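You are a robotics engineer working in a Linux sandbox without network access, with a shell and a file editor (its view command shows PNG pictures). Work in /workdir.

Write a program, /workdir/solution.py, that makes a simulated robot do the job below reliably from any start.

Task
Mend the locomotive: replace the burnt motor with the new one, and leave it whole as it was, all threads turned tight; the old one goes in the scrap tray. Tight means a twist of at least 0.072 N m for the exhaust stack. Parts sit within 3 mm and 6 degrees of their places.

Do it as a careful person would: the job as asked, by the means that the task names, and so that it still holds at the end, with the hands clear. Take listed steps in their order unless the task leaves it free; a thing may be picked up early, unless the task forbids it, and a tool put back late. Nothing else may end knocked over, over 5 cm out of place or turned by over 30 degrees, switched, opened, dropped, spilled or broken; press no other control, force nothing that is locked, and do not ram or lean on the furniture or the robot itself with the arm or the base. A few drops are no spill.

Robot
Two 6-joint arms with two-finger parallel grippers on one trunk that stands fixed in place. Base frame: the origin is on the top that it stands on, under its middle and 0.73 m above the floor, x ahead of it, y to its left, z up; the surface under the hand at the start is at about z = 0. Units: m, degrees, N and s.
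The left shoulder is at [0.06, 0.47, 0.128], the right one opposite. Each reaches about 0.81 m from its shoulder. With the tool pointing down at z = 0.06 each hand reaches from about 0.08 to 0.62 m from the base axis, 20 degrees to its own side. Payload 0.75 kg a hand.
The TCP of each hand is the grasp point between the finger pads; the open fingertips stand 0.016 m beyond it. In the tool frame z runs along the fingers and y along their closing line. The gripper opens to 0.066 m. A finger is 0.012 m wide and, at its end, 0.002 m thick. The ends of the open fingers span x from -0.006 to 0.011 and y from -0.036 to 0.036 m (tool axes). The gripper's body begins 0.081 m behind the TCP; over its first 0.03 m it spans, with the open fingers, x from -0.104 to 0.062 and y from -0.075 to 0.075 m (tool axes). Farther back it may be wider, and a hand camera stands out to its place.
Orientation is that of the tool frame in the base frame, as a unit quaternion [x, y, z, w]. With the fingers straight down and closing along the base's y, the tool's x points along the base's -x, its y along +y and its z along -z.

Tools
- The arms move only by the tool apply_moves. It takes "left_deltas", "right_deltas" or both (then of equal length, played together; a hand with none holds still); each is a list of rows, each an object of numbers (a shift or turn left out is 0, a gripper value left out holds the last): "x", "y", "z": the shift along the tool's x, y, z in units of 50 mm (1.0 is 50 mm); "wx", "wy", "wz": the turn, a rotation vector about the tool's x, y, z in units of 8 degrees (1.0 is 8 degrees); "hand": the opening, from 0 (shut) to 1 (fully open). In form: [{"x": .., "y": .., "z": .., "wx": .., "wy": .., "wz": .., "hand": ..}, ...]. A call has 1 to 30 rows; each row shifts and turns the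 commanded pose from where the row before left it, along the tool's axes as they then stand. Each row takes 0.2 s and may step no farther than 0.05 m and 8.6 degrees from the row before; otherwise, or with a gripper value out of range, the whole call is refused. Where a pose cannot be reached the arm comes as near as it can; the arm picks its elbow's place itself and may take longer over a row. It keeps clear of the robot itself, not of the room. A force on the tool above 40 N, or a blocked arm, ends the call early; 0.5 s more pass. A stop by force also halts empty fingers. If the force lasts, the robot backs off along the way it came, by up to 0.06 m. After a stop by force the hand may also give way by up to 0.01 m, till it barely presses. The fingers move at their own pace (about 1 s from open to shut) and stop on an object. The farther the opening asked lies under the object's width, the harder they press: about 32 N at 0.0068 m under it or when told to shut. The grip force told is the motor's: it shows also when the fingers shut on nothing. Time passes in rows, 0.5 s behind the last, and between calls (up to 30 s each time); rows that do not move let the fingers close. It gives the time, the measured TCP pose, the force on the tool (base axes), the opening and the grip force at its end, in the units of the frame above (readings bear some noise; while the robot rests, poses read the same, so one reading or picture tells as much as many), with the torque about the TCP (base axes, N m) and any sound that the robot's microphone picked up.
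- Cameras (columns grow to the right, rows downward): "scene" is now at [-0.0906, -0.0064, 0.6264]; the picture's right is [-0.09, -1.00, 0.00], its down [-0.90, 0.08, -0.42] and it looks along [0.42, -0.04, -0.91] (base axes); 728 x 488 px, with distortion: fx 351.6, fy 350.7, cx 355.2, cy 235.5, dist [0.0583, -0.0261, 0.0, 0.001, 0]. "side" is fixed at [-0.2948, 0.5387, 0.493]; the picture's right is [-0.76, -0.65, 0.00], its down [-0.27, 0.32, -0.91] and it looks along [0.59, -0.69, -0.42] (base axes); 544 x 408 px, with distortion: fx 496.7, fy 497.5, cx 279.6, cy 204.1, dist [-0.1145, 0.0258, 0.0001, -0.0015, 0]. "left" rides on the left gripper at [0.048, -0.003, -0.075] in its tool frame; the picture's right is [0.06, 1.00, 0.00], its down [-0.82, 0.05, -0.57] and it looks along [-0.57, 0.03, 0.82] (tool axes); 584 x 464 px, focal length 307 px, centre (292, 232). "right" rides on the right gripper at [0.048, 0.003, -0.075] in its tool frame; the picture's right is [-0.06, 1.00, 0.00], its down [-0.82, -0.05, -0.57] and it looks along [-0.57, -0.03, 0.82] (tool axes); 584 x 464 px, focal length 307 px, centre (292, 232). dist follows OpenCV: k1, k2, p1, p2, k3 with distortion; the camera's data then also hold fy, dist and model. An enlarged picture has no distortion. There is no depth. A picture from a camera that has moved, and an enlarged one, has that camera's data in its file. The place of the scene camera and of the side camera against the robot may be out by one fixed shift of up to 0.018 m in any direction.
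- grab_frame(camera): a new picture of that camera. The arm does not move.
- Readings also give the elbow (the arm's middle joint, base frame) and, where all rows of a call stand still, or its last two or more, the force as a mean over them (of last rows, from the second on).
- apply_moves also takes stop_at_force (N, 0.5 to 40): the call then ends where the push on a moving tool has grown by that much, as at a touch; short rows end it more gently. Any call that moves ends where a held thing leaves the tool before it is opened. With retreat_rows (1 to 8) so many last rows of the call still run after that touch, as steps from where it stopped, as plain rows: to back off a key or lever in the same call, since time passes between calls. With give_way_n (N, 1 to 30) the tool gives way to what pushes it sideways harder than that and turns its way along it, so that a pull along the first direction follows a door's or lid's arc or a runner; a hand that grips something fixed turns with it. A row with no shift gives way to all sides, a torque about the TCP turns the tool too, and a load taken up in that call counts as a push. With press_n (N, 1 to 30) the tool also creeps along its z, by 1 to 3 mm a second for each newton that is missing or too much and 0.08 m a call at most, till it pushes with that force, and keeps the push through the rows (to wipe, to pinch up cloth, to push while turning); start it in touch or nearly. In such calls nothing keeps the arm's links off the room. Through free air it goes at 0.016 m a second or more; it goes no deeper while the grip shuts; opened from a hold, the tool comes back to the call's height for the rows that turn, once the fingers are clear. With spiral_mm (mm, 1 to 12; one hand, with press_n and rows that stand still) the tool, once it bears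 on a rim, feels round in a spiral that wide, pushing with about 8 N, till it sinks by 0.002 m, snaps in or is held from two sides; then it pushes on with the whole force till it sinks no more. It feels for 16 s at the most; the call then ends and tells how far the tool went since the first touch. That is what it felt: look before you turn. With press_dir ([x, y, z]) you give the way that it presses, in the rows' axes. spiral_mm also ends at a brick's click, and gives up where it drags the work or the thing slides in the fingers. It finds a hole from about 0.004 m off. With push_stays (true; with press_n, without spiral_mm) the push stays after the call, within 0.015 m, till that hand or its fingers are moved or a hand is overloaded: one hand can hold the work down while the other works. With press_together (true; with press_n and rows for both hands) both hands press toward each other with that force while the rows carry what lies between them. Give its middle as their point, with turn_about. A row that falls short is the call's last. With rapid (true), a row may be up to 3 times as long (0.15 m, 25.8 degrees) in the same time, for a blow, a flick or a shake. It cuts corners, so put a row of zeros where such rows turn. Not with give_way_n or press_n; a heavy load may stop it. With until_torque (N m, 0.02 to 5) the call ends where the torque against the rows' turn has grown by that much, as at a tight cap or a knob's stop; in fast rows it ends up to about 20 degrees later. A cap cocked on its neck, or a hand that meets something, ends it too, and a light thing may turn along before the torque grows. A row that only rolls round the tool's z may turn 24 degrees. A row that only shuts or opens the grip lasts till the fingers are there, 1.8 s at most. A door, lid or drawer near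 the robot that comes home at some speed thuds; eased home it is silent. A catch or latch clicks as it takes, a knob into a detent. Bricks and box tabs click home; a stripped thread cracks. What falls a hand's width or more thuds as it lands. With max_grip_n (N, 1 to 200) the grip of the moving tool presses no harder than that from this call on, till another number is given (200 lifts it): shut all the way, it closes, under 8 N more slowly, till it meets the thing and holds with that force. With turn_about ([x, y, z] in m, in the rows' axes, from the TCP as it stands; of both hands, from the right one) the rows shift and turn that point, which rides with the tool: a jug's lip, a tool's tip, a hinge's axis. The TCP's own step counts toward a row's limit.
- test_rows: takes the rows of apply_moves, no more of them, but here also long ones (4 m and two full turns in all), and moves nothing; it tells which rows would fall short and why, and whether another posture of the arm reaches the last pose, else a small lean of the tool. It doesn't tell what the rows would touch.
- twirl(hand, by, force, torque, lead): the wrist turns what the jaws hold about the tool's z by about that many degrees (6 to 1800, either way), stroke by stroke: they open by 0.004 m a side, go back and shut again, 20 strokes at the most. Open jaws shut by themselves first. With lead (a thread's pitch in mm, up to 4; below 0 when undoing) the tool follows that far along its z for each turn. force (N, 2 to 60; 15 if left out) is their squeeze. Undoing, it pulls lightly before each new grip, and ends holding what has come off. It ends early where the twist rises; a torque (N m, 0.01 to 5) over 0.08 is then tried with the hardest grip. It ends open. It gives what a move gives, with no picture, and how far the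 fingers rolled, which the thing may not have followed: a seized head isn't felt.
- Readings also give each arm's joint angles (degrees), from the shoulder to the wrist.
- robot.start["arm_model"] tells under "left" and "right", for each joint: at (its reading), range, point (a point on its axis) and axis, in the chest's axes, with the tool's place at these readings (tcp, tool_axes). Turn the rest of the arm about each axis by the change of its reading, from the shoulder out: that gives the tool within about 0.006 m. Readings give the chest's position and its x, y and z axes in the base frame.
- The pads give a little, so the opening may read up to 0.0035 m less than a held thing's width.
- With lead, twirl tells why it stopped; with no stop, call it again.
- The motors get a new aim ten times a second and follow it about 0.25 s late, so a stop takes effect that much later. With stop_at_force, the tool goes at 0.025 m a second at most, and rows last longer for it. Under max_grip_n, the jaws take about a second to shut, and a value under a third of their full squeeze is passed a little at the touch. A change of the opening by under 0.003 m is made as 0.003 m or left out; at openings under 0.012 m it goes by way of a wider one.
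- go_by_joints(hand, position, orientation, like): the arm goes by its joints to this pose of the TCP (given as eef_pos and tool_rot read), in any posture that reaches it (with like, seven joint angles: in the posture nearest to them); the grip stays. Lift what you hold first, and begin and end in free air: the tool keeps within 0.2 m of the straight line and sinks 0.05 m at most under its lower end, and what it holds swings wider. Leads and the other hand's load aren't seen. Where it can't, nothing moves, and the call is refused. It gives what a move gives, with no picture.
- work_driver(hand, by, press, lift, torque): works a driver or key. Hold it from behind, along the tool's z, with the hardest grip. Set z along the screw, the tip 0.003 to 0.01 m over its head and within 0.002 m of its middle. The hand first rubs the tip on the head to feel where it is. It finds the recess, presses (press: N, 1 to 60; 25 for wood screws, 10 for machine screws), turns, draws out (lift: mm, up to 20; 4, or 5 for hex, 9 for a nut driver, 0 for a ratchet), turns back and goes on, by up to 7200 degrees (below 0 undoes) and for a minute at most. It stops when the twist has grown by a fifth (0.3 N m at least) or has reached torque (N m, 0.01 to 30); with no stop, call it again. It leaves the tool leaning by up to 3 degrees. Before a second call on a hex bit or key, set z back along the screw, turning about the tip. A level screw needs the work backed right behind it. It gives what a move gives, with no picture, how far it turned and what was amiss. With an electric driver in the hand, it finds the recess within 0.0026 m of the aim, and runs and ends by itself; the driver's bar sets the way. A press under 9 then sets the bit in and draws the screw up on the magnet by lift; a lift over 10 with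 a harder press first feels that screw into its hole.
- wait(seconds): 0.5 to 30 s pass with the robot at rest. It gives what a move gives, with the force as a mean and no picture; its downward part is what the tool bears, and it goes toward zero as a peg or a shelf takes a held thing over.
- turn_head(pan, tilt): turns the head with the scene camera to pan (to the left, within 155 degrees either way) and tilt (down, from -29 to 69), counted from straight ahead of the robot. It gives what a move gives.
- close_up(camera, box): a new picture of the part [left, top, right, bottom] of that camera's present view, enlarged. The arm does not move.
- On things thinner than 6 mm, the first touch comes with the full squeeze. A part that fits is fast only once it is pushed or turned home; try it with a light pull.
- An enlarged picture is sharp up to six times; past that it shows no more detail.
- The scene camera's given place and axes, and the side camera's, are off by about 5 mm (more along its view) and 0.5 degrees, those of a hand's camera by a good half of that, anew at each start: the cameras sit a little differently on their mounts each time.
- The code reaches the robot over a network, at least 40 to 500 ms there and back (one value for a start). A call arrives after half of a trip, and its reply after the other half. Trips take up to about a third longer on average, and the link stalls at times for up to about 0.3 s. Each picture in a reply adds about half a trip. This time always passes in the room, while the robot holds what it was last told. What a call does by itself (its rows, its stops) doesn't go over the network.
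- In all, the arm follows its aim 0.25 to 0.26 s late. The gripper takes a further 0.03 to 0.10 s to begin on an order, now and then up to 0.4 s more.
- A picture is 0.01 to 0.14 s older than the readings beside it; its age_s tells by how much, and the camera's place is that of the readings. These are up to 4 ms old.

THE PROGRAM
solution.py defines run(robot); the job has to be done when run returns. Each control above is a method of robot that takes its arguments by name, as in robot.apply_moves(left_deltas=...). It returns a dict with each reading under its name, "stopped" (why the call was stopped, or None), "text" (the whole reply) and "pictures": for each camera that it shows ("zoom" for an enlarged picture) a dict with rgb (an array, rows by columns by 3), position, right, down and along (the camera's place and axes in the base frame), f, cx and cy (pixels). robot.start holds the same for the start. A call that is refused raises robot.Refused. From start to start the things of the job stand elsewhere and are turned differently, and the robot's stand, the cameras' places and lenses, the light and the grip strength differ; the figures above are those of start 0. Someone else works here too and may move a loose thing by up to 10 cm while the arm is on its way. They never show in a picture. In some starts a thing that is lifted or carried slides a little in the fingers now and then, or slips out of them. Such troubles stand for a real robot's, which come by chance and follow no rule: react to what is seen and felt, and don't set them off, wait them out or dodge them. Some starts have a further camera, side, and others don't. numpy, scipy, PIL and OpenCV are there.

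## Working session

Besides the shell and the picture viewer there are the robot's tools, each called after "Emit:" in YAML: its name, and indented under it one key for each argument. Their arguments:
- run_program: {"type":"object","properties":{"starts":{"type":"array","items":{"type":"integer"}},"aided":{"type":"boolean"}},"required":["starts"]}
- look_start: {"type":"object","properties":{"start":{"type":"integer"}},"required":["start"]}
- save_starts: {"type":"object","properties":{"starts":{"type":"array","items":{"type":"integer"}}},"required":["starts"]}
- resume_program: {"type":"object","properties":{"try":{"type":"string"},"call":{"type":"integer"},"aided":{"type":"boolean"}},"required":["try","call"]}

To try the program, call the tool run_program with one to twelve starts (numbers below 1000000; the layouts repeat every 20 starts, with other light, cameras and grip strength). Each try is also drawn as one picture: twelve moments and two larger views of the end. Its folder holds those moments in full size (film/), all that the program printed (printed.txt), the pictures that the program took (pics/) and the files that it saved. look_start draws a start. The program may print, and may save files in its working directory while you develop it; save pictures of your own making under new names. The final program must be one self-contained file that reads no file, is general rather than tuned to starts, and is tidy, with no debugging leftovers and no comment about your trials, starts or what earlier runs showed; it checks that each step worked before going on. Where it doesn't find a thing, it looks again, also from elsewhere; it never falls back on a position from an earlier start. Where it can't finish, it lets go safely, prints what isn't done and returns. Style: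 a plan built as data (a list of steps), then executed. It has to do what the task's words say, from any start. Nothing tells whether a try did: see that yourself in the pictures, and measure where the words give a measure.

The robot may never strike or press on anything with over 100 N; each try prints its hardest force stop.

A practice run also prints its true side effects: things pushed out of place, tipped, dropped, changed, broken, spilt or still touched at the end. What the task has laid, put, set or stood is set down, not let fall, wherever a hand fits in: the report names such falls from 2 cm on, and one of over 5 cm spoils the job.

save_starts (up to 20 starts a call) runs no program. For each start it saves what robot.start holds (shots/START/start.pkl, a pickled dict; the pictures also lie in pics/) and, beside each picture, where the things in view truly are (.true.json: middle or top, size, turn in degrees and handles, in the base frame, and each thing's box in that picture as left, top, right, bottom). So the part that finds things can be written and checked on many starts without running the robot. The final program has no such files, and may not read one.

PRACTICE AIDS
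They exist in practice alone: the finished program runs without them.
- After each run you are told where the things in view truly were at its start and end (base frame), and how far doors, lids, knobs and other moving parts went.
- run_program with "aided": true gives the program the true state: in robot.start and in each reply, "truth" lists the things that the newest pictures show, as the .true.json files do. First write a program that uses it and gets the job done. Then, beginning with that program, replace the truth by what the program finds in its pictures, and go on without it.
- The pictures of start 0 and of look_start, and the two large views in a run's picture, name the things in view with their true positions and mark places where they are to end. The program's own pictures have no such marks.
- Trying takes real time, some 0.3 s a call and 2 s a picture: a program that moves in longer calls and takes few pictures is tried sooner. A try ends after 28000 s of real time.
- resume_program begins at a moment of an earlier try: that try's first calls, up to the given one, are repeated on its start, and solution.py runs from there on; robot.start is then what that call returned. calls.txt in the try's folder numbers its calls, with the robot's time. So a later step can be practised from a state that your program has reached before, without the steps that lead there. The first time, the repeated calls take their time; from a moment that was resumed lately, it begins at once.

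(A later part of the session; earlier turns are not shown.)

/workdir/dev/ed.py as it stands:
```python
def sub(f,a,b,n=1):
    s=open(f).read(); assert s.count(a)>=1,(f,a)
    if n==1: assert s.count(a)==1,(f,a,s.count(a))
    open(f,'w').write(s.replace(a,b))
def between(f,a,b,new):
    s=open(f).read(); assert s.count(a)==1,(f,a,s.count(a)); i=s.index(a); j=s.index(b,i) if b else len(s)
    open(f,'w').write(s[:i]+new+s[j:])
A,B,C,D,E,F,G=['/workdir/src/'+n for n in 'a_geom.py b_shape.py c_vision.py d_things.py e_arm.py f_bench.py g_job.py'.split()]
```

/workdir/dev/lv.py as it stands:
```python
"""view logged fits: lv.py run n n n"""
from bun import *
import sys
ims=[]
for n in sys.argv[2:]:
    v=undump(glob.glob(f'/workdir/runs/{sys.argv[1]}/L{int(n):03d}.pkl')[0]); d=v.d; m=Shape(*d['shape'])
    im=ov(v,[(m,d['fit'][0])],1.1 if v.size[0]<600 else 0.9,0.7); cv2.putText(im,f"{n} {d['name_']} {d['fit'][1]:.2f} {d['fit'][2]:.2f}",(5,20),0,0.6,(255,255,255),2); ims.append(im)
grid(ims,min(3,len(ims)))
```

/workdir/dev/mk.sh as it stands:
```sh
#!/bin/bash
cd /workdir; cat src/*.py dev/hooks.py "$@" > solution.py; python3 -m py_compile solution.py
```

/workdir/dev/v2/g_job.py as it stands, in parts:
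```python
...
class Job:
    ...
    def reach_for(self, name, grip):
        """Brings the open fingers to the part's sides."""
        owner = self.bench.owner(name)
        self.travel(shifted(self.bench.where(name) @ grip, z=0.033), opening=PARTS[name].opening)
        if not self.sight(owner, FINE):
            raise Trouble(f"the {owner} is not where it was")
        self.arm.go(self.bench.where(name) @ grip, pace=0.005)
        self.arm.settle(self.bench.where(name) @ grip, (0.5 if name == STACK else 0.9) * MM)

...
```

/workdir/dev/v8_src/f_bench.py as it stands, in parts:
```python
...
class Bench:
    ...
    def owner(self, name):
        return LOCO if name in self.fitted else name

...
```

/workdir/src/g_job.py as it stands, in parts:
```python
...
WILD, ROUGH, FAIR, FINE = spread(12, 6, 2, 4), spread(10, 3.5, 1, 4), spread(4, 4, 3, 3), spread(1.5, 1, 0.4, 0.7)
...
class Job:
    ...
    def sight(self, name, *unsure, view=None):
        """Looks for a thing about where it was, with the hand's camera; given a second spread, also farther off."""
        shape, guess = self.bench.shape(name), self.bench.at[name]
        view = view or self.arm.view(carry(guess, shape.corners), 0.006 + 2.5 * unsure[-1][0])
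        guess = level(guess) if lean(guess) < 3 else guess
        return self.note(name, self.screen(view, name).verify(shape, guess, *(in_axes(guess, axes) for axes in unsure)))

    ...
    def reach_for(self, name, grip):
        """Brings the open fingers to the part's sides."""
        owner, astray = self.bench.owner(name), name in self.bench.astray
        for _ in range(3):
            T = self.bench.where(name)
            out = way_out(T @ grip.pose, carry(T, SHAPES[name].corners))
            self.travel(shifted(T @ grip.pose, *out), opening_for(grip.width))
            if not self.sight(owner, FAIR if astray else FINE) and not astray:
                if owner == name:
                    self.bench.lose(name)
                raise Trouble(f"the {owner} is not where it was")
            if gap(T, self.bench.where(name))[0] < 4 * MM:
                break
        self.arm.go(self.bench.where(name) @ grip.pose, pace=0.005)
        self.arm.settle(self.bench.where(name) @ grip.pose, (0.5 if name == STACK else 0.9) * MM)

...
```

```bash
cd /workdir/dev; python - <<'E'
from ed import *
sub(G,'''        owner, astray = self.bench.owner(name), name in self.bench.astray
''','''        owner = self.bench.owner(name)
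''')
sub(G,'''            if not self.sight(owner, FAIR if astray else FINE) and not astray:''','''            if not self.sight(owner, FAIR if name in self.bench.astray else FINE):''')
E
cat inj.py drop.py; cd ..; dev/mk.sh dev/drop.py dev/inj.py
```

```text
_attempt=attempt
DEV['when']=sorted(RNG.choice([2,3,4,5,6,7,8,9,10,11],2,replace=False))
def attempt(job,title,*a):
    k=[e[0] for e in PLAN].index(title)
    if k in DEV['when']: DEV['drop']=RNG.uniform(12,300); log('WILL DROP after',round(DEV['drop']))
    return _attempt(job,title,*a)

# ---- injected drops
RNG=np.random.default_rng()
_send=Arm.send
def _send2(self,rows,**o):
    job=DEV.get('job')
    if job and job.held and DEV.get('drop') is not None and self is job.arm:
        for k,r in enumerate(rows):
            DEV['drop']-=50*norm([r.get('x',0),r.get('y',0),r.get('z',0)])
            if DEV['drop']<=0:
                DEV['drop']=None; name=job.held
                rows=[dict(r) for r in rows[:k+3]]; rows[k]['hand']=1.0 if self.width>0.04 else float((self.width+0.025)/FULL_OPENING)
                _send(self,rows+[STILL]*2); _send(self,[{'hand':0.0},STILL]); self.aim=self.q
                DEV['drops']=DEV.get('drops',0)+1
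                log('INJECTED',name,pr(self.tool@job.in_hand),'w',self.width)
                return 'the held thing left the tool'
    return _send(self,rows,**o)
Arm.send=_send2
```

Emit:
run_program:
  starts: [80,93,99,87,21,22,23,24,26,28,29,31]
  aided: true

```text
start 80: the program ran to its end; ended at 2087 s after 682 calls; force stops 1, the hardest at 44 N; side effects: none; picture: runs/051_start80/film.png
truly, at the start (base frame, m): diesel locomotive middle [0.217, -0.034, 0.056], turned -66.0 degrees; new motor middle [0.206, 0.227, 0.017], turned -90.0 degrees; engine bonnet middle [0.228, -0.058, 0.065], turned -66.0 degrees; exhaust stack middle [0.245, -0.096, 0.11], turned -66.0 degrees; scrap tray top [0.258, -0.271, 0.004], turned -107.0 degrees; locomotive leaflet middle [0.469, -0.071, 0.133], turned -86.0 degrees; motor rest middle [0.206, 0.22, 0.005], turned -90.0 degrees; scrap tray middle [0.258, -0.271, 0.013], turned -107.0 degrees
truly, at the end (base frame, m): diesel locomotive middle [0.219, -0.044, 0.056], turned -66.0 degrees; new motor middle [0.225, -0.058, 0.049], turned -66.0 degrees; engine bonnet middle [0.23, -0.068, 0.065], turned -66.0 degrees; exhaust stack middle [0.247, -0.106, 0.11], turned 105.0 degrees; burnt motor middle [0.256, -0.273, 0.015], turned -107.0 degrees; scrap tray top [0.258, -0.271, 0.004], turned -107.0 degrees; scrap tray middle [0.258, -0.271, 0.013], turned -107.0 degrees; motor rest middle [0.206, 0.22, 0.005], turned -90.0 degrees; locomotive leaflet middle [0.469, -0.071, 0.133], turned -86.0 degrees
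Trying to lift out the battery pack: the right hand was stopped: the held thing left the tool.
solution.py:1490: UserWarning: Gimbal lock detected. Setting third angle to zero since it is not possible to uniquely determine all angles.
  best = max(best, self.study(name, lead), key=first)
Trying to pull off the motor clip: the right hand was stopped: stopped in row 5 (right hand): the force on the tool passed its limit at 44 N (the readings are from after the stop); the commanded pose is now the measured one.
Trying to pull off the motor clip: the motor clip does not come off.
Trying to fit the battery pack: the right hand was stopped: the held thing left the tool.
DONE

start 93: the program ran to its end; ended at 1870 s after 647 calls; force stops 0; side effects: none; picture: runs/051_start93/film.png
truly, at the start (base frame, m): diesel locomotive middle [0.404, -0.095, 0.056], turned -56.0 degrees; new motor middle [0.306, 0.227, 0.017], turned -90.0 degrees; engine bonnet middle [0.418, -0.117, 0.065], turned -56.0 degrees; exhaust stack middle [0.442, -0.152, 0.11], turned -56.0 degrees; scrap tray top [0.32, -0.348, 0.004], turned -115.0 degrees; motor rest middle [0.306, 0.22, 0.005], turned -90.0 degrees; scrap tray middle [0.32, -0.348, 0.013], turned -115.0 degrees; locomotive leaflet middle [0.618, -0.071, 0.133], turned -90.0 degrees
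truly, at the end (base frame, m): diesel locomotive middle [0.405, -0.097, 0.056], turned -58.0 degrees; new motor middle [0.413, -0.109, 0.049], turned -58.0 degrees; engine bonnet middle [0.419, -0.119, 0.065], turned -58.0 degrees; exhaust stack middle [0.441, -0.155, 0.11], turned 155.0 degrees; burnt motor middle [0.32, -0.348, 0.015], turned -115.0 degrees; scrap tray top [0.32, -0.348, 0.004], turned -115.0 degrees; scrap tray middle [0.32, -0.348, 0.013], turned -115.0 degrees; motor rest middle [0.306, 0.22, 0.005], turned -90.0 degrees
Trying to lift off the bonnet: the right hand was stopped: the held thing left the tool.
Trying to lift out the battery pack: the right hand was stopped: the held thing left the tool.
Trying to lift out the battery pack: the right hand cannot reach that far.
Trying to lift out the battery pack: neither hand can get at the battery pack.
DONE

start 99: the program ran to its end; ended at 1786 s after 643 calls; force stops 0; side effects: none; picture: runs/051_start99/film.png
truly, at the start (base frame, m): diesel locomotive middle [0.283, -0.022, 0.056], turned -126.0 degrees; new motor middle [0.306, 0.227, 0.017], turned -90.0 degrees; engine bonnet middle [0.268, -0.043, 0.065], turned -126.0 degrees; exhaust stack middle [0.243, -0.077, 0.11], turned -126.0 degrees; scrap tray top [0.294, -0.333, 0.004], turned -95.0 degrees; scrap tray middle [0.294, -0.333, 0.013], turned -95.0 degrees; motor rest middle [0.306, 0.22, 0.005], turned -90.0 degrees; locomotive leaflet middle [0.575, -0.012, 0.133], turned -92.0 degrees
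truly, at the end (base frame, m): diesel locomotive middle [0.28, -0.024, 0.056], turned -125.0 degrees; new motor middle [0.272, -0.035, 0.049], turned -125.0 degrees; battery pack middle [0.268, -0.042, 0.072], turned 55.0 degrees; engine bonnet middle [0.265, -0.045, 0.065], turned -125.0 degrees; exhaust stack middle [0.241, -0.079, 0.11], turned -6.0 degrees; burnt motor middle [0.289, -0.332, 0.015], turned -95.0 degrees; scrap tray top [0.294, -0.333, 0.004], turned -95.0 degrees; scrap tray middle [0.294, -0.333, 0.013], turned -95.0 degrees; motor rest middle [0.306, 0.22, 0.005], turned -90.0 degrees
Trying to lift out the battery pack: the right hand was stopped: stopped in row 9 (right hand): the held thing left the tool; the commanded pose is now the measured one.
Trying to lift out the battery pack: the battery pack has moved out of the left hand's reach.
Trying to press the motor clip home: the right hand was stopped: the held thing left the tool.
Trying to fit the bonnet: the right hand was stopped: the held thing left the tool.
DONE

start 87: the program ran to its end; ended at 1663 s after 675 calls; force stops 0; side effects: none; picture: runs/051_start87/film.png
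truly, at the start (base frame, m): diesel locomotive middle [0.221, -0.056, 0.056], turned -119.0 degrees; new motor middle [0.206, 0.227, 0.017], turned -90.0 degrees; engine bonnet middle [0.209, -0.079, 0.065], turned -119.0 degrees; exhaust stack middle [0.188, -0.115, 0.11], turned -119.0 degrees; scrap tray top [0.259, -0.351, 0.004], turned -89.0 degrees; scrap tray middle [0.259, -0.351, 0.013], turned -89.0 degrees; motor rest middle [0.206, 0.22, 0.005], turned -90.0 degrees
truly, at the end (base frame, m): diesel locomotive middle [0.218, -0.059, 0.056], turned -118.0 degrees; new motor middle [0.211, -0.072, 0.049], turned -118.0 degrees; engine bonnet middle [0.206, -0.083, 0.065], turned -118.0 degrees; exhaust stack middle [0.186, -0.119, 0.11], turned 0.0 degrees; burnt motor middle [0.257, -0.352, 0.015], turned -89.0 degrees; scrap tray top [0.26, -0.351, 0.004], turned -89.0 degrees; scrap tray middle [0.26, -0.351, 0.013], turned -89.0 degrees; motor rest middle [0.206, 0.22, 0.005], turned -90.0 degrees
Trying to fit the new motor: the right hand was stopped: the held thing left the tool.
Trying to fit the new motor: the new motor has slid in the fingers.
Trying to press the motor clip home: the right hand was stopped: the held thing left the tool.
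DONE

start 21: the program ran to its end; ended at 1402 s after 523 calls; force stops 0; side effects: none; picture: runs/051_start21/film.png
truly, at the start (base frame, m): diesel locomotive middle [0.16, -0.055, 0.056], turned -84.0 degrees; new motor middle [0.256, 0.227, 0.017], turned -90.0 degrees; engine bonnet middle [0.163, -0.081, 0.065], turned -84.0 degrees; exhaust stack middle [0.167, -0.123, 0.11], turned -84.0 degrees; scrap tray top [0.254, -0.305, 0.004], turned -88.0 degrees; scrap tray middle [0.254, -0.305, 0.013], turned -88.0 degrees; locomotive leaflet middle [0.56, -0.139, 0.133], turned -85.0 degrees; motor rest middle [0.256, 0.22, 0.005], turned -90.0 degrees
truly, at the end (base frame, m): diesel locomotive middle [0.161, -0.058, 0.056], turned -85.0 degrees; new motor middle [0.162, -0.072, 0.049], turned -86.0 degrees; engine bonnet middle [0.163, -0.083, 0.065], turned -85.0 degrees; exhaust stack middle [0.167, -0.125, 0.11], turned 68.0 degrees; burnt motor middle [0.251, -0.305, 0.015], turned -88.0 degrees; scrap tray top [0.254, -0.305, 0.004], turned -88.0 degrees; scrap tray middle [0.254, -0.305, 0.013], turned -88.0 degrees; motor rest middle [0.256, 0.22, 0.005], turned -90.0 degrees; locomotive leaflet middle [0.56, -0.139, 0.133], turned -85.0 degrees
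Trying to lift out the battery pack: the right hand was stopped: the held thing left the tool.
Trying to fit the new motor: the right hand was stopped: the held thing left the tool.
DONE

start 22: the program ran to its end; ended at 1786 s after 671 calls; force stops 0; side effects: none; picture: runs/051_start22/film.png
truly, at the start (base frame, m): diesel locomotive middle [0.181, -0.067, 0.056], turned -70.0 degrees; new motor middle [0.106, 0.227, 0.017], turned -90.0 degrees; engine bonnet middle [0.19, -0.091, 0.065], turned -70.0 degrees; exhaust stack middle [0.204, -0.131, 0.11], turned -70.0 degrees; scrap tray top [0.155, -0.291, 0.004], turned -91.0 degrees; scrap tray middle [0.155, -0.291, 0.013], turned -91.0 degrees; locomotive leaflet middle [0.426, -0.097, 0.133], turned -89.0 degrees; motor rest middle [0.106, 0.22, 0.005], turned -90.0 degrees
truly, at the end (base frame, m): diesel locomotive middle [0.182, -0.075, 0.056], turned -70.0 degrees; new motor middle [0.188, -0.088, 0.049], turned -70.0 degrees; engine bonnet middle [0.191, -0.1, 0.065], turned -70.0 degrees; exhaust stack middle [0.205, -0.139, 0.11], turned 107.0 degrees; burnt motor middle [0.15, -0.292, 0.015], turned -91.0 degrees; scrap tray top [0.154, -0.291, 0.004], turned -91.0 degrees; scrap tray middle [0.154, -0.291, 0.013], turned -91.0 degrees; motor rest middle [0.106, 0.22, 0.005], turned -90.0 degrees; locomotive leaflet middle [0.426, -0.097, 0.133], turned -89.0 degrees
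Trying to pull off the motor clip: the right hand was stopped: the held thing left the tool.
Trying to fit the battery pack: the right hand was stopped: the held thing left the tool.
Trying to fit the battery pack: the motor clip does not sit right.
Trying to fit the battery pack: the motor clip does not come off.
Trying to fit the battery pack: the motor clip does not sit right.
Trying to fit the battery pack: the motor clip does not come off.
Trying to fit the battery pack: the motor clip does not sit right.
Trying to fit the battery pack: the motor clip does not come off.
Trying to fit the bonnet: the engine bonnet has slid in the fingers.
DONE

start 23: the program ran to its end; ended at 1127 s after 509 calls; force stops 0; side effects: none; picture: runs/051_start23/film.png
truly, at the start (base frame, m): diesel locomotive middle [0.248, -0.037, 0.056], turned -116.0 degrees; new motor middle [0.306, 0.227, 0.017], turned -90.0 degrees; engine bonnet middle [0.237, -0.06, 0.065], turned -116.0 degrees; exhaust stack middle [0.218, -0.098, 0.11], turned -116.0 degrees; scrap tray top [0.362, -0.283, 0.004], turned -84.0 degrees; scrap tray middle [0.362, -0.283, 0.013], turned -84.0 degrees; motor rest middle [0.306, 0.22, 0.005], turned -90.0 degrees; locomotive leaflet middle [0.611, -0.073, 0.133], turned -93.0 degrees
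truly, at the end (base frame, m): diesel locomotive middle [0.246, -0.038, 0.056], turned -116.0 degrees; new motor middle [0.238, -0.051, 0.049], turned -116.0 degrees; engine bonnet middle [0.234, -0.061, 0.065], turned -116.0 degrees; exhaust stack middle [0.215, -0.098, 0.11], turned 2.0 degrees; burnt motor middle [0.355, -0.278, 0.015], turned -84.0 degrees; scrap tray top [0.362, -0.282, 0.004], turned -84.0 degrees; scrap tray middle [0.362, -0.282, 0.013], turned -84.0 degrees; motor rest middle [0.306, 0.22, 0.005], turned -90.0 degrees
Trying to lift off the bonnet: the right hand was stopped: the held thing left the tool.
Trying to press the motor clip home: the right hand was stopped: the held thing left the tool.
DONE

start 24: the program ran to its end; ended at 1413 s after 587 calls; force stops 0; side effects: none; picture: runs/051_start24/film.png
truly, at the start (base frame, m): diesel locomotive middle [0.243, -0.087, 0.056], turned -43.0 degrees; new motor middle [0.306, 0.227, 0.017], turned -90.0 degrees; engine bonnet middle [0.262, -0.105, 0.065], turned -43.0 degrees; exhaust stack middle [0.293, -0.133, 0.11], turned -43.0 degrees; scrap tray top [0.289, -0.313, 0.004], turned -64.0 degrees; motor rest middle [0.306, 0.22, 0.005], turned -90.0 degrees; scrap tray middle [0.289, -0.313, 0.013], turned -64.0 degrees; locomotive leaflet middle [0.573, 0.086, 0.133], turned -84.0 degrees
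truly, at the end (base frame, m): diesel locomotive middle [0.245, -0.088, 0.056], turned -43.0 degrees; new motor middle [0.255, -0.099, 0.049], turned -43.0 degrees; engine bonnet middle [0.265, -0.106, 0.065], turned -43.0 degrees; exhaust stack middle [0.295, -0.134, 0.11], turned 112.0 degrees; burnt motor middle [0.281, -0.309, 0.015], turned -64.0 degrees; scrap tray top [0.289, -0.313, 0.004], turned -64.0 degrees; scrap tray middle [0.289, -0.313, 0.013], turned -64.0 degrees; motor rest middle [0.306, 0.22, 0.005], turned -90.0 degrees
Trying to put the burnt motor in the scrap tray: the right hand was stopped: the held thing left the tool.
Trying to press the motor clip home: the right hand was stopped: the held thing left the tool.
DONE

start 26: the program ran to its end; ended at 1168 s after 497 calls; force stops 0; side effects: gd carrier is still touched; picture: runs/051_start26/film.png
truly, at the start (base frame, m): diesel locomotive middle [0.223, -0.054, 0.056], turned -74.0 degrees; new motor middle [0.306, 0.227, 0.017], turned -90.0 degrees; engine bonnet middle [0.23, -0.079, 0.065], turned -74.0 degrees; exhaust stack middle [0.242, -0.119, 0.11], turned -74.0 degrees; scrap tray top [0.326, -0.33, 0.004], turned -109.0 degrees; scrap tray middle [0.326, -0.33, 0.013], turned -109.0 degrees; locomotive leaflet middle [0.557, -0.1, 0.133], turned -85.0 degrees; motor rest middle [0.306, 0.22, 0.005], turned -90.0 degrees
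truly, at the end (base frame, m): diesel locomotive middle [0.228, -0.069, 0.056], turned -72.0 degrees; new motor middle [0.232, -0.083, 0.049], turned -72.0 degrees; battery pack middle [0.368, -0.097, 0.008], turned -89.0 degrees; engine bonnet middle [0.114, -0.106, 0.027], turned -89.0 degrees; motor clip middle [0.235, -0.09, 0.054], turned -72.0 degrees; exhaust stack middle [0.191, -0.241, 0.018], turned -134.0 degrees; burnt motor middle [0.323, -0.329, 0.015], turned -110.0 degrees; scrap tray top [0.326, -0.33, 0.004], turned -109.0 degrees; scrap tray middle [0.326, -0.33, 0.013], turned -109.0 degrees; locomotive leaflet middle [0.557, -0.1, 0.133], turned -85.0 degrees; motor rest middle [0.306, 0.22, 0.005], turned -90.0 degrees
Trying to fit the new motor: the right hand was stopped: stopped in row 8 (right hand): the held thing left the tool; the commanded pose is now the measured one.
Trying to press the motor clip home: the motor clip does not sit right.
Trying to press the motor clip home: the motor clip does not come off.
Trying to press the motor clip home: the motor clip does not come off.
Trying to press the motor clip home: the motor clip does not come off.
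Trying to press the motor clip home: the motor clip does not come off.
Trying to press the motor clip home: the motor clip does not come off.
Trying to press the motor clip home: the motor clip does not come off.
Trying to press the motor clip home: the motor clip does not come off.
GAVE UP at press the motor clip home

start 28: the program ran to its end; ended at 1491 s after 581 calls; force stops 0; side effects: none; picture: runs/051_start28/film.png
truly, at the start (base frame, m): diesel locomotive middle [0.21, -0.009, 0.056], turned -11.0 degrees; new motor middle [0.206, 0.227, 0.017], turned -90.0 degrees; engine bonnet middle [0.235, -0.014, 0.065], turned -11.0 degrees; exhaust stack middle [0.276, -0.023, 0.11], turned -11.0 degrees; scrap tray top [0.212, -0.336, 0.004], turned -83.0 degrees; locomotive leaflet middle [0.459, -0.131, 0.133], turned -91.0 degrees; scrap tray middle [0.212, -0.336, 0.013], turned -83.0 degrees; motor rest middle [0.206, 0.22, 0.005], turned -90.0 degrees
truly, at the end (base frame, m): diesel locomotive middle [0.211, -0.01, 0.056], turned -11.0 degrees; new motor middle [0.225, -0.013, 0.049], turned -11.0 degrees; engine bonnet middle [0.236, -0.015, 0.065], turned -11.0 degrees; exhaust stack middle [0.277, -0.023, 0.11], turned 129.0 degrees; burnt motor middle [0.208, -0.338, 0.015], turned -83.0 degrees; scrap tray top [0.212, -0.336, 0.004], turned -83.0 degrees; scrap tray middle [0.212, -0.336, 0.013], turned -83.0 degrees; motor rest middle [0.206, 0.22, 0.005], turned -90.0 degrees; locomotive leaflet middle [0.459, -0.131, 0.133], turned -91.0 degrees
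Trying to pull off the motor clip: the right hand was stopped: the held thing left the tool.
Trying to screw the exhaust stack on tight: the right hand was stopped: the held thing left the tool.
DONE

start 29: the program ran to its end; ended at 1286 s after 572 calls; force stops 0; side effects: none; picture: runs/051_start29/film.png
truly, at the start (base frame, m): diesel locomotive middle [0.188, -0.085, 0.056], turned -98.0 degrees; new motor middle [0.256, 0.227, 0.017], turned -90.0 degrees; engine bonnet middle [0.185, -0.111, 0.065], turned -98.0 degrees; exhaust stack middle [0.179, -0.152, 0.11], turned -98.0 degrees; scrap tray top [0.274, -0.328, 0.004], turned -113.0 degrees; scrap tray middle [0.274, -0.328, 0.013], turned -113.0 degrees; locomotive leaflet middle [0.496, -0.15, 0.133], turned -94.0 degrees; motor rest middle [0.256, 0.22, 0.005], turned -90.0 degrees
truly, at the end (base frame, m): diesel locomotive middle [0.191, -0.086, 0.056], turned -99.0 degrees; new motor middle [0.189, -0.101, 0.049], turned -100.0 degrees; engine bonnet middle [0.187, -0.112, 0.065], turned -99.0 degrees; exhaust stack middle [0.18, -0.153, 0.11], turned -4.0 degrees; burnt motor middle [0.264, -0.324, 0.015], turned -114.0 degrees; scrap tray top [0.274, -0.328, 0.004], turned -113.0 degrees; scrap tray middle [0.274, -0.328, 0.013], turned -113.0 degrees; motor rest middle [0.256, 0.22, 0.005], turned -90.0 degrees; locomotive leaflet middle [0.496, -0.15, 0.133], turned -94.0 degrees
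Trying to put the burnt motor in the scrap tray: the right hand was stopped: the held thing left the tool.
Trying to fit the new motor: the right hand was stopped: the held thing left the tool.
DONE

start 31: the program ran to its end; ended at 1585 s after 687 calls; force stops 0; side effects: none; picture: runs/051_start31/film.png
truly, at the start (base frame, m): diesel locomotive middle [0.331, -0.019, 0.056], turned -104.0 degrees; new motor middle [0.256, 0.227, 0.017], turned -90.0 degrees; engine bonnet middle [0.325, -0.044, 0.065], turned -104.0 degrees; exhaust stack middle [0.315, -0.085, 0.11], turned -104.0 degrees; scrap tray top [0.249, -0.312, 0.004], turned -97.0 degrees; scrap tray middle [0.249, -0.312, 0.013], turned -97.0 degrees; locomotive leaflet middle [0.557, 0.036, 0.133], turned -91.0 degrees; motor rest middle [0.256, 0.22, 0.005], turned -90.0 degrees
truly, at the end (base frame, m): diesel locomotive middle [0.333, -0.022, 0.056], turned -106.0 degrees; new motor middle [0.33, -0.037, 0.049], turned -106.0 degrees; engine bonnet middle [0.326, -0.047, 0.065], turned -106.0 degrees; exhaust stack middle [0.315, -0.088, 0.11], turned 90.0 degrees; burnt motor middle [0.247, -0.313, 0.015], turned -98.0 degrees; scrap tray top [0.25, -0.312, 0.004], turned -97.0 degrees; scrap tray middle [0.25, -0.312, 0.013], turned -97.0 degrees; motor rest middle [0.256, 0.22, 0.005], turned -90.0 degrees
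Trying to unscrew the exhaust stack: the right hand was stopped: the held thing left the tool.
Trying to unscrew the exhaust stack: the exhaust stack is not where it was.
Trying to put the burnt motor in the scrap tray: the fingers did not close on the burnt motor.
Trying to press the motor clip home: the motor clip has slid in the fingers.
Trying to fit the battery pack: the right hand was stopped: the held thing left the tool.
DONE
```

```bash
cd /workdir; n=$(grep -n "STEP 7" runs/051_start26/log.txt | cut -d: -f1); sed -n "$n,\$p" runs/051_start26/log.txt | grep -v TEXT | cut -c1-190 | head -130
```

```text
[224] === STEP 7 fit the new motor sim 456.8 real 739 pics 38
[224]   choose new motor right w 28 pt [ 2. -0. 14.] tool down [ 0.01 -0.01  1.  ] part down [ 0.01  0.01 -1.  ] rest [-0. -0. -1.] usual
[224]   find right new motor
[226]    L050 l motor s=0.82 c=0.46 v=4.7 d=[ 4.6 -1.5 -2.8 -0.1  0.3 -1.2] T[358  13  11]y-90t0
[226]   choose new motor right w 28 pt [ 2. -0. 14.] tool down [ 0. -0.  1.] part down [ 0.  0. -1.] rest [-0. -0. -1.] usual
[226]   reach_for right new motor
[228]    L051 l motor s=0.84 c=0.49 v=4.8 d=[-0.4  0.3 -1.   0.2  0.1 -0.2] T[358  13  11]y-90t0
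[232]    settle 3 [-0.1 -0.9  1.5  0.2  0.2 -0.1]
[233]    shut 0.0271 19.4
[234]   lift right
[236]    L052 l motor s=0.85 c=0.54 v=4.6 d=[ 0.5  0.1 -0.3  0.2 -0.2 -0.2] T[360  14  36]y-91t1
[236]    L053 l motor s=0.85 c=0.54 v=4.6 d=[ 0.5  0.1 -0.3  0.1 -0.2 -0.2] T[360  14  36]y-91t1
[236]   offer right
[237] STOPPED apply_moves stopped in row 8 (right hand): the held thing left the tool; the commanded pose is now the measured one
[237] PRINT Trying to fit the new motor: the right hand was stopped: stopped in row 8 (right hand): the held thing left the tool; the commanded pose is now the measured one.
[237]   recover right
[239]    shut 0.0 25.7
[241]   find right locomotive
[243]    L054 l locomot s=0.77 c=0.92 v=8.0 d=[ 0.2 -0.4 -0.1 -0.   0.2  0. ] T[224 -55  56]y-74t0
[243]   find right new motor
[243]   hunt right new motor
[250]   H01 study new motor lead [374.4  -5.6   0. ] score 0.75 mid [374.   8.  14.] down [-0.01  0.88 -0.48] T[359  21  14]y-90t68 46s
[250]   choose new motor right w 28 pt [13.  0. 11.] tool down [-0.06  0.36  0.93] part down [-0.01  0.88 -0.48] rest [-0.  0. -1.] 
[250]   reach_for right new motor
[253]    L055 l motor s=0.77 c=0.60 v=3.9 d=[-1.  -0.2  0.  -0.5 -0.4 -0.3] T[359  21  14]y-90t68
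[254]    settle 0 [ 0.4 -0.8 -1.3  0.   0.2  0. ]
[255]    shut 0.0271 18.4
[256]   lift right
[258]    L056 l motor s=0.82 c=0.38 v=3.2 d=[-0.4  0.2 -0.1  0.9  0.7 -0. ] T[357  21  38]y-90t64
[258]    L057 l motor s=0.82 c=0.37 v=3.2 d=[-0.5  0.2 -0.1  0.9  0.9  0.2] T[357  21  38]y-90t64
[258]    NOT well held [  20.7    9.1    6.2  -39.1    3.9 -179.5]
[258]   park right
[258]   spot [ 125. -260.    0.    0.    0. -120.]
[274]    lower None 39.0/1 38.5/3 35.8/1 34.2/2 32.0/2 30.1/2 28.1/3 27.2/4 26.0/10 24.3/13 23.6/16 23.0/19
[274]   release right
[277]   find right new motor
[277]   hunt right new motor
[285]   H02 study new motor lead [ 121.4 -266.3    0. ] score 0.76 mid [ 128. -267.   12.] down [-0.01  0.01 -1.  ] T[ 120 -261   11]y-114t0 46s
[285]   choose new motor right w 28 pt [ 2. -0. 14.] tool down [-0.01 -0.01  1.  ] part down [-0.01  0.01 -1.  ] rest [-0. -0. -1.] usual
[285]   reach_for right new motor
[287]    L058 l motor s=0.80 c=0.44 v=4.8 d=[ 0.3  1.  -0.7 -0.1  0.2  0. ] T[ 120 -261   11]y-114t0
[291]    settle 3 [-0.6 -0.5  0.3  0.3 -0.2 -0.1]
[292]    shut 0.0271 19.3
[293]   lift right
[295]    L059 l motor s=0.85 c=0.46 v=4.5 d=[-0.3  0.1 -0.5 -0.1  0.1 -0.1] T[ 122 -263   41]y-114t0
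[295]    L060 l motor s=0.85 c=0.46 v=4.4 d=[-0.3  0.1 -0.6 -0.   0.1 -0.1] T[ 122 -263   41]y-114t0
[295]   park right
[295]   spot [  95. -245.    0.    0.    0. -120.]
[304]    lower None 32.4/2 29.4/0 28.1/3 26.0/3 24.8/9 24.8/11 24.4/17
[304]   release right
[307]   choose new motor right w 28 pt [ 2. -0. 14.] tool down [-0.03  0.03  1.  ] part down [-0.03 -0.03 -1.  ] rest [-0. -0. -1.] usual
[307]   find right new motor
[309]    L061 l motor s=0.83 c=0.43 v=4.9 d=[ 0.4  0.1  1.2 -0.6  0.2 -0. ] T[  88 -244   11]y-119t0
[309]   choose new motor right w 28 pt [ 2. -0. 14.] tool down [ 0.   -0.01  1.  ] part down [ 0.    0.01 -1.  ] rest [-0. -0. -1.] usual
[309]   reach_for right new motor
[311]    L062 l motor s=0.82 c=0.39 v=4.8 d=[-0.6 -0.2 -0.2  0.   0.1 -0.1] T[  88 -244   11]y-119t0
[312]    settle 0 [-0.3 -0.7 -0.   0.1  0.   0.1]
[313]    shut 0.0271 19.8
[314]   lift right
[316]    L063 l motor s=0.85 c=0.43 v=4.4 d=[-0.   0.1 -0.6 -0.   0.2 -0.3] T[  88 -245   42]y-119t0
[316]    L064 l motor s=0.85 c=0.43 v=4.4 d=[-0.   0.1 -0.5  0.   0.2 -0.3] T[  88 -245   42]y-119t0
[316]   offer right
[318]    L065 l motor s=0.89 c=0.62 v=4.5 d=[ 0.3 -0.   0.9  0.2 -0.   0.1] T[228 -72  77]y-74t0
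[318]    L066 l motor s=0.89 c=0.61 v=4.5 d=[ 0.4 -0.   1.   0.2 -0.1  0. ] T[228 -72  77]y-74t0
[318]    L067 l locomot s=0.83 c=0.91 v=2.5 d=[-0.1  0.5 -0.   0.   0.1 -0. ] T[224 -55  56]y-74t0
[320]    L068 l motor s=0.93 c=0.61 v=4.6 d=[ 0.   0.1  0.1  0.2 -0.  -0. ] T[230 -67  57]y-74t1
[320]    L069 l motor s=0.93 c=0.60 v=4.5 d=[ 0.1  0.1  0.1  0.2 -0.  -0. ] T[230 -67  57]y-74t1
[320]    L070 l locomot s=0.68 c=0.79 v=3.0 d=[ 0.3 -0.  -0.  -0.2 -0.1  0.1] T[224 -55  56]y-74t0
[323]    settle 3 [ 0.1 -0.4  1.5  0.1 -0.1 -0.2]
[331]    lower None 68.1/1 68.0/3 64.5/1 63.8/4 63.7/5 63.6/7 63.6/11
[332]    L071 l motor s=0.94 c=0.59 v=3.9 d=[ 0.  -0.   0.1 -0.   0.3  0. ] T[228 -70  49]y-74t0
[332]    L072 l motor s=0.94 c=0.59 v=3.9 d=[ 0.  -0.   0.1  0.   0.3  0. ] T[228 -70  49]y-74t0
[332]    over_seat 0.9 [ 0.8 -0.8  0.8 -0.3 -0.   0.3]
[332]   release right
[335]   confirm right new motor
[337]    L073 l locomot s=0.78 c=0.91 v=6.4 d=[ 0.  -0.5 -0.1  0.   0.1  0. ] T[224 -55  56]y-74t0
[337]    L074 l motor s=0.96 c=0.68 v=4.4 d=[ 0.6 -0.8  0.7 -0.   0.1  0.6] T[228 -70  49]y-74t0
[337]    L075 l motor s=0.96 c=0.67 v=4.3 d=[ 1.  -0.8  2.4 -0.2 -0.   0.5] T[228 -70  49]y-74t0
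[337] === STEP 8 press the motor clip home sim 781.5 real 1446 pics 59
[337]   choose motor clip right w 45 pt [ 2. -0. 20.] tool down [-0.01 -0.02  1.  ] part down [-0.01  0.02 -1.  ] rest [-0. -0. -1.] usual
[337]   find right motor clip
[339]    L076 l clip s=0.76 c=1.00 v=13.0 d=[ 0.1 -0.2  0.1 -0.2 -0.1 -0. ] T[ 384 -201   15]y-89t0
[339]   choose motor clip right w 45 pt [ 2. -0. 20.] tool down [-0. -0.  1.] part down [-0.  0. -1.] rest [-0. -0. -1.] usual
[339]   reach_for right motor clip
[341]    L077 l clip s=0.80 c=0.98 v=12.9 d=[-0.1  0.1 -0.5 -0.2  0.1 -0. ] T[ 384 -201   15]y-89t0
[343]    settle 1 [-0.7  0.7 -0.7 -0.1 -0.4  0.1]
[344]    shut 0.044 32.6
[345]   lift right
[347]    L078 l clip s=0.83 c=0.83 v=12.4 d=[-0.4  0.1 -0.1  0.1  0.  -0.3] T[ 381 -199   42]y-89t1
[347]    L079 l clip s=0.83 c=0.83 v=12.4 d=[-0.4  0.1 -0.1  0.1  0.  -0.3] T[ 381 -199   42]y-89t1
[347]   offer right
[349]    L080 l clip s=0.80 c=0.94 v=12.3 d=[-0.1 -0.   0.  -0.   0.2  0.1] T[232 -77  83]y-74t1
[349]    L081 l clip s=0.80 c=0.94 v=12.3 d=[-0.1 -0.   0.  -0.   0.2  0. ] T[232 -77  83]y-74t1
[349]    L082 l locomot s=0.86 c=0.87 v=2.6 d=[ 0.   0.7  0.   0.  -0.1 -0.1] T[224 -55  56]y-74t0
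[351]    L083 l clip s=0.82 c=0.93 v=12.3 d=[-0.   0.   0.   0.1  0.1 -0. ] T[231 -77  65]y-74t1
[351]    L084 l clip s=0.82 c=0.93 v=12.3 d=[-0.   0.   0.   0.1  0.1 -0. ] T[231 -77  65]y-74t1
[351]    L085 l locomot s=0.84 c=0.85 v=2.6 d=[ 0.2 -0.1  0.1  0.  -0.2  0. ] T[224 -55  56]y-74t0
[354]    settle 3 [ 0.7  0.4 -0.6  0.3 -0.3 -0.1]
[365]    lower None 83.0/1 80.7/0 78.8/-0 76.9/-0 76.8/6 72.1/0 72.0/2 71.8/5 71.7/7 71.6/10
[366]    L086 l clip s=0.84 c=0.94 v=12.4 d=[-0.  0. -0.  0.  0. -0.] T[231 -75  54]y-74t1
[366]    L087 l clip s=0.84 c=0.94 v=12.3 d=[-0.  0. -0.  0.  0. -0.] T[231 -75  54]y-74t1
[366]    over_seat 1.1 [-0.7  0.7  0.9 -0.1 -0.3  0.2]
[370]    press True 71.6/11 71.6/14 71.4/14 71.0/17
[370]   release right
[373]   confirm right motor clip
[375]    L088 l locomot s=0.85 c=0.88 v=4.7 d=[-0.3 -0.5  0.1  0.1  0.1  0.1] T[225 -55  56]y-74t0
[375]    L089 l clip s=0.59 c=1.00 v=13.0 d=[ 0.5 -0.1  0.9  0.1 -0.4  0.1] T[231 -76  53]y-74t0
[375]    L090 l clip s=0.68 c=1.00 v=13.2 d=[-2.5  0.7 -3.1  0.6  3.5  0.2] T[231 -76  53]y-74t0
[375] PRINT Trying to press the motor clip home: the motor clip does not sit right.
[375]   recover right
[378]   find right locomotive
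[380]    L091 l locomot s=0.85 c=0.86 v=4.8 d=[-0.2  0.3  0.1  0.1  0.  -0.1] T[225 -55  56]y-74t0
[380]   find right motor clip
[380]   hunt right motor clip
[387]   H03 study motor clip lead [243.6 -82.9  34.8] score 0.67 mid [243. -85.  54.] down [-0.01  0.   -1.  ] T[231 -76  53]y-74t0 57s
[387]   choose motor clip right w 45 pt [ 2. -0. 20.] tool down [-0.01 -0.    1.  ] part down [-0.01  0.   -1.  ] rest [-0. -0. -1.] usual
[387]   reach_for right motor clip
[390]    L092 l clip s=0.74 c=0.99 v=12.9 d=[ 0.9  0.5 -0.6 -0.1 -0.2 -0.2] T[231 -76  53]y-74t0
[391]    settle 0 [-0.3 -0.3  0.3  0.  -0.   0. ]
[392]    shut 0.044 33.2
[392]    over_seat 0.1 [ 0.1  0.5 -0.1 -0.1 -0.2  0.2]
[394]    L093 l locomot s=0.69 c=0.72 v=2.7 d=[ 4.2 -1.5  2.  -0.6 -2.   0.1] T[224 -57  57]y-74t2
[394]    over_seat 0.7 [-0.3  0.   0.1 -0.   1.1  0.1]
[395] PRINT Trying to press the motor clip home: the motor clip does not come off.
[395]   recover right
[398]   find right locomotive
[400]    L094 l locomot s=0.70 c=0.93 v=9.1 d=[ 2.4 -0.6 -0.1  0.1  0.2  0.2] T[225 -58  56]y-74t0
[400]   confirm right motor clip
[402]    L095 l locomot s=0.84 c=0.87 v=4.6 d=[ 0.2 -0.3  0.   0.   0.1  0. ] T[225 -58  56]y-74t0
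[402]    L096 l clip s=0.60 c=1.00 v=13.1 d=[ 0.3 -0.1  0.7  0.1 -0.2  0.1] T[231 -79  53]y-73t0
```

```bash
cd /workdir; n=$(grep -n "L096" runs/051_start26/log.txt | cut -d: -f1); sed -n "$n,\$p" runs/051_start26/log.txt | grep -v TEXT | cut -c1-170 | head -52; echo; grep -E -A4 "confirm right motor clip" runs/051_start22/log.txt | cut -c1-170; cd dev; python lv.py 051_start26 89 90 96 97
```

```text
[402]    L096 l clip s=0.60 c=1.00 v=13.1 d=[ 0.3 -0.1  0.7  0.1 -0.2  0.1] T[231 -79  53]y-73t0
[402]    L097 l clip s=0.62 c=1.00 v=13.0 d=[-3.1 -0.8 -4.  -0.   4.5  0.2] T[231 -79  53]y-73t0
[402]   choose motor clip right w 45 pt [ 2. -0. 20.] tool down [0. 0. 1.] part down [ 0. -0. -1.] rest [-0. -0. -1.] usual
[402]   find right locomotive
[404]    L098 l locomot s=0.68 c=0.93 v=9.2 d=[0.1 0.  0.1 0.1 0.1 0.1] T[225 -58  56]y-74t0
[404]   choose motor clip right w 45 pt [ 2. -0. 20.] tool down [0. 0. 1.] part down [ 0. -0. -1.] rest [-0. -0. -1.] usual
[404]   reach_for right motor clip
[406]    L099 l locomot s=0.73 c=0.93 v=8.0 d=[-0.3  0.7  0.   0.1  0.   0.1] T[225 -58  56]y-74t0
[410]    settle 3 [-0.3 -0.   0.7  0.  -0.  -0.1]
[411]    shut 0.044 33.0
[411]    over_seat 0.1 [-0.   0.1  0.   0.2 -0.   0. ]
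[413]    L100 l locomot s=0.72 c=0.77 v=2.7 d=[ 5.1 -2.1  2.7 -0.6 -3.3 -0.2] T[224 -60  58]y-74t3
[413]    over_seat 1.8 [-1.1  0.1  0.5  0.2  2.4  0.2]
[414] PRINT Trying to press the motor clip home: the motor clip does not come off.
[414]   recover right
[417]   find right locomotive
[419]    L101 l locomot s=0.69 c=0.94 v=8.9 d=[0.8 0.2 0.2 0.1 0.2 0.1] T[225 -58  56]y-73t0
[419]   confirm right motor clip
[421]    L102 l locomot s=0.85 c=0.86 v=4.6 d=[ 0.2 -0.4 -0.3  0.   0.1 -0. ] T[225 -58  56]y-73t0
[421]    L103 l clip s=0.57 c=1.00 v=13.1 d=[ 0.3 -0.1  0.6  0.  -0.2  0.1] T[232 -79  53]y-73t0
[421]    L104 l clip s=0.63 c=0.96 v=13.3 d=[-1.2 -1.2  0.4  0.3  4.3  0.2] T[232 -79  53]y-73t0
[421]   choose motor clip right w 45 pt [ 2. -0. 20.] tool down [0. 0. 1.] part down [ 0. -0. -1.] rest [-0. -0. -1.] usual
[421]   find right locomotive
[423]    L105 l locomot s=0.69 c=0.95 v=9.0 d=[-0.1 -0.  -0.   0.1  0.2 -0. ] T[225 -58  56]y-73t0
[423]   choose motor clip right w 45 pt [ 2. -0. 20.] tool down [0. 0. 1.] part down [ 0. -0. -1.] rest [-0. -0. -1.] usual
[423]   reach_for right motor clip
[425]    L106 l locomot s=0.74 c=0.93 v=8.0 d=[ 0.6  1.   0.1  0.2 -0.1  0. ] T[225 -58  56]y-73t0
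[426]    settle 0 [-0.5 -0.3 -0.9  0.1 -0.1 -0. ]
[427]    shut 0.044 32.7
[427]    over_seat 0.0 [-0.   0.1  0.   0.  -0.   0.1]
[428] MOVED diesel locomotive [0.226, -0.058, 0.056] -73.0 -> [0.225, -0.061, 0.058] -73.0 3
[429]    L107 l locomot s=0.67 c=0.76 v=2.7 d=[ 4.7 -2.5  2.3 -0.6 -2.5  0.2] T[225 -61  58]y-73t3
[429]    over_seat 1.4 [-0.1 -0.   0.6  0.1  1.4  0. ]
[430] PRINT Trying to press the motor clip home: the motor clip does not come off.
[430]   recover right
[433]   find right locomotive
[435]    L108 l locomot s=0.72 c=0.93 v=9.0 d=[ 2.8 -2.1  0.4  0.1  0.1  0.4] T[225 -62  56]y-73t0
[435]   confirm right motor clip
[437]    L109 l locomot s=0.87 c=0.87 v=4.6 d=[-0.2 -0.  -0.4  0.1  0.1  0. ] T[225 -62  56]y-73t0
[437]    L110 l clip s=0.60 c=1.00 v=13.2 d=[ 0.3  0.   0.5  0.2 -0.1  0. ] T[231 -83  53]y-73t0
[437]    L111 l clip s=0.65 c=0.99 v=13.2 d=[-0.3  0.1  1.3  0.4  2.9 -0. ] T[231 -83  53]y-73t0
[437]   choose motor clip right w 45 pt [ 2. -0. 20.] tool down [0. 0. 1.] part down [ 0. -0. -1.] rest [-0. -0. -1.] usual
[437]   find right locomotive
[439]    L112 l locomot s=0.71 c=0.95 v=9.1 d=[-0.2  0.  -0.2  0.1  0.1 -0. ] T[225 -62  56]y-73t0
[439]   choose motor clip right w 45 pt [ 2. -0. 20.] tool down [0. 0. 1.] part down [ 0. -0. -1.] rest [-0. -0. -1.] usual
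[439]   reach_for right motor clip
[441]    L113 l locomot s=0.74 c=0.91 v=8.0 d=[ 0.1  0.3  0.2 -0.  -0.1 -0. ] T[225 -62  56]y-73t0
[442]    settle 0 [-0.3  0.2 -0.7  0.1 -0.  -0.1]
[443]    shut 0.044 32.8
[443]    over_seat 0.0 [ 0.   0.1  0.   0.1  0.  -0.1]
[444] MOVED diesel locomotive [0.225, -0.062, 0.056] -73.0 -> [0.224, -0.064, 0.059] -73.0 4
[445]    L114 l locomot s=0.60 c=0.78 v=2.7 d=[ 5.2 -1.9  3.2 -0.9 -3.2  0. ] T[224 -64  59]y-73t4

[325]   confirm right motor clip
[327]    L088 l locomot s=0.85 c=0.88 v=4.9 d=[-0.1 -0.8  0.4  0.   0.1 -0. ] T[182 -68  56]y-71t0
[327]    L089 l clip s=0.57 c=1.00 v=13.2 d=[ 0.5 -0.1  1.1 -0.  -0.1 -0.1] T[189 -88  53]y-71t0
[327]    L090 l clip s=0.61 c=0.99 v=13.2 d=[ 0.1 -0.1  1.6  0.1  2.2 -0.2] T[189 -88  53]y-71t0
[327] === STEP 9 fit the battery pack sim 749.6 real 1406 pics 61
--
[373]   confirm right motor clip
[375]    L099 l locomot s=0.86 c=0.87 v=4.8 d=[ 0.4  0.  -0.1  0.1  0.1 -0. ] T[182 -68  56]y-71t0
[375]    L100 l clip s=0.56 c=1.00 v=13.2 d=[ 0.4 -0.1  0.9 -0.  -0.2 -0. ] T[189 -88  53]y-71t0
[375]    L101 l clip s=0.64 c=1.00 v=13.3 d=[-1.8 -0.9 -0.4 -2.4  5.2  0.6] T[189 -88  53]y-71t0
[375] PRINT Trying to fit the battery pack: the motor clip does not sit right.
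--
[400]   confirm right motor clip
[402]    L106 l locomot s=0.86 c=0.86 v=4.8 d=[-0.   0.  -0.1  0.   0.1  0.2] T[182 -70  56]y-70t0
[402]    L107 l clip s=0.59 c=1.00 v=13.2 d=[ 0.5 -0.1  1.1  0.  -0.  -0. ] T[189 -91  53]y-70t0
[402]    L108 l clip s=0.68 c=0.99 v=13.4 d=[-2.2  0.1 -0.6  1.2  5.8 -0.4] T[189 -91  53]y-70t0
[402] PRINT Trying to fit the battery pack: the motor clip does not sit right.
--
[426]   confirm right motor clip
[428]    L113 l locomot s=0.85 c=0.86 v=4.8 d=[0.3 0.6 0.  0.1 0.1 0. ] T[182 -72  56]y-70t0
[428]    L114 l clip s=0.57 c=1.00 v=13.1 d=[ 0.3 -0.1  0.6 -0.1 -0.2 -0. ] T[189 -92  53]y-70t0
[428]    L115 l clip s=0.65 c=1.00 v=13.3 d=[-2.3  0.1 -2.9 -0.8  3.2  0.2] T[189 -92  53]y-70t0
[428] PRINT Trying to fit the battery pack: the motor clip does not sit right.
--
[474]   confirm right motor clip
[476]    L120 l locomot s=0.85 c=0.87 v=4.8 d=[ 0.1 -0.1 -0.1 -0.   0.1 -0. ] T[182 -74  56]y-70t0
[476]    L121 l clip s=0.61 c=1.00 v=13.1 d=[ 0.5 -0.1  1.  -0.1 -0.2 -0. ] T[190 -94  53]y-70t0
[476]    L122 l clip s=0.65 c=0.99 v=13.2 d=[-0.1 -0.3  1.7 -0.6  2.7 -0. ] T[190 -94  53]y-70t0
[476]   choose battery pack right w 32 pt [ 2. -0. 10.] tool down [ 0.02 -0.02  1.  ] part down [ 0.02  0.02 -1.  ] rest [-0. -0. -1.] usual
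```

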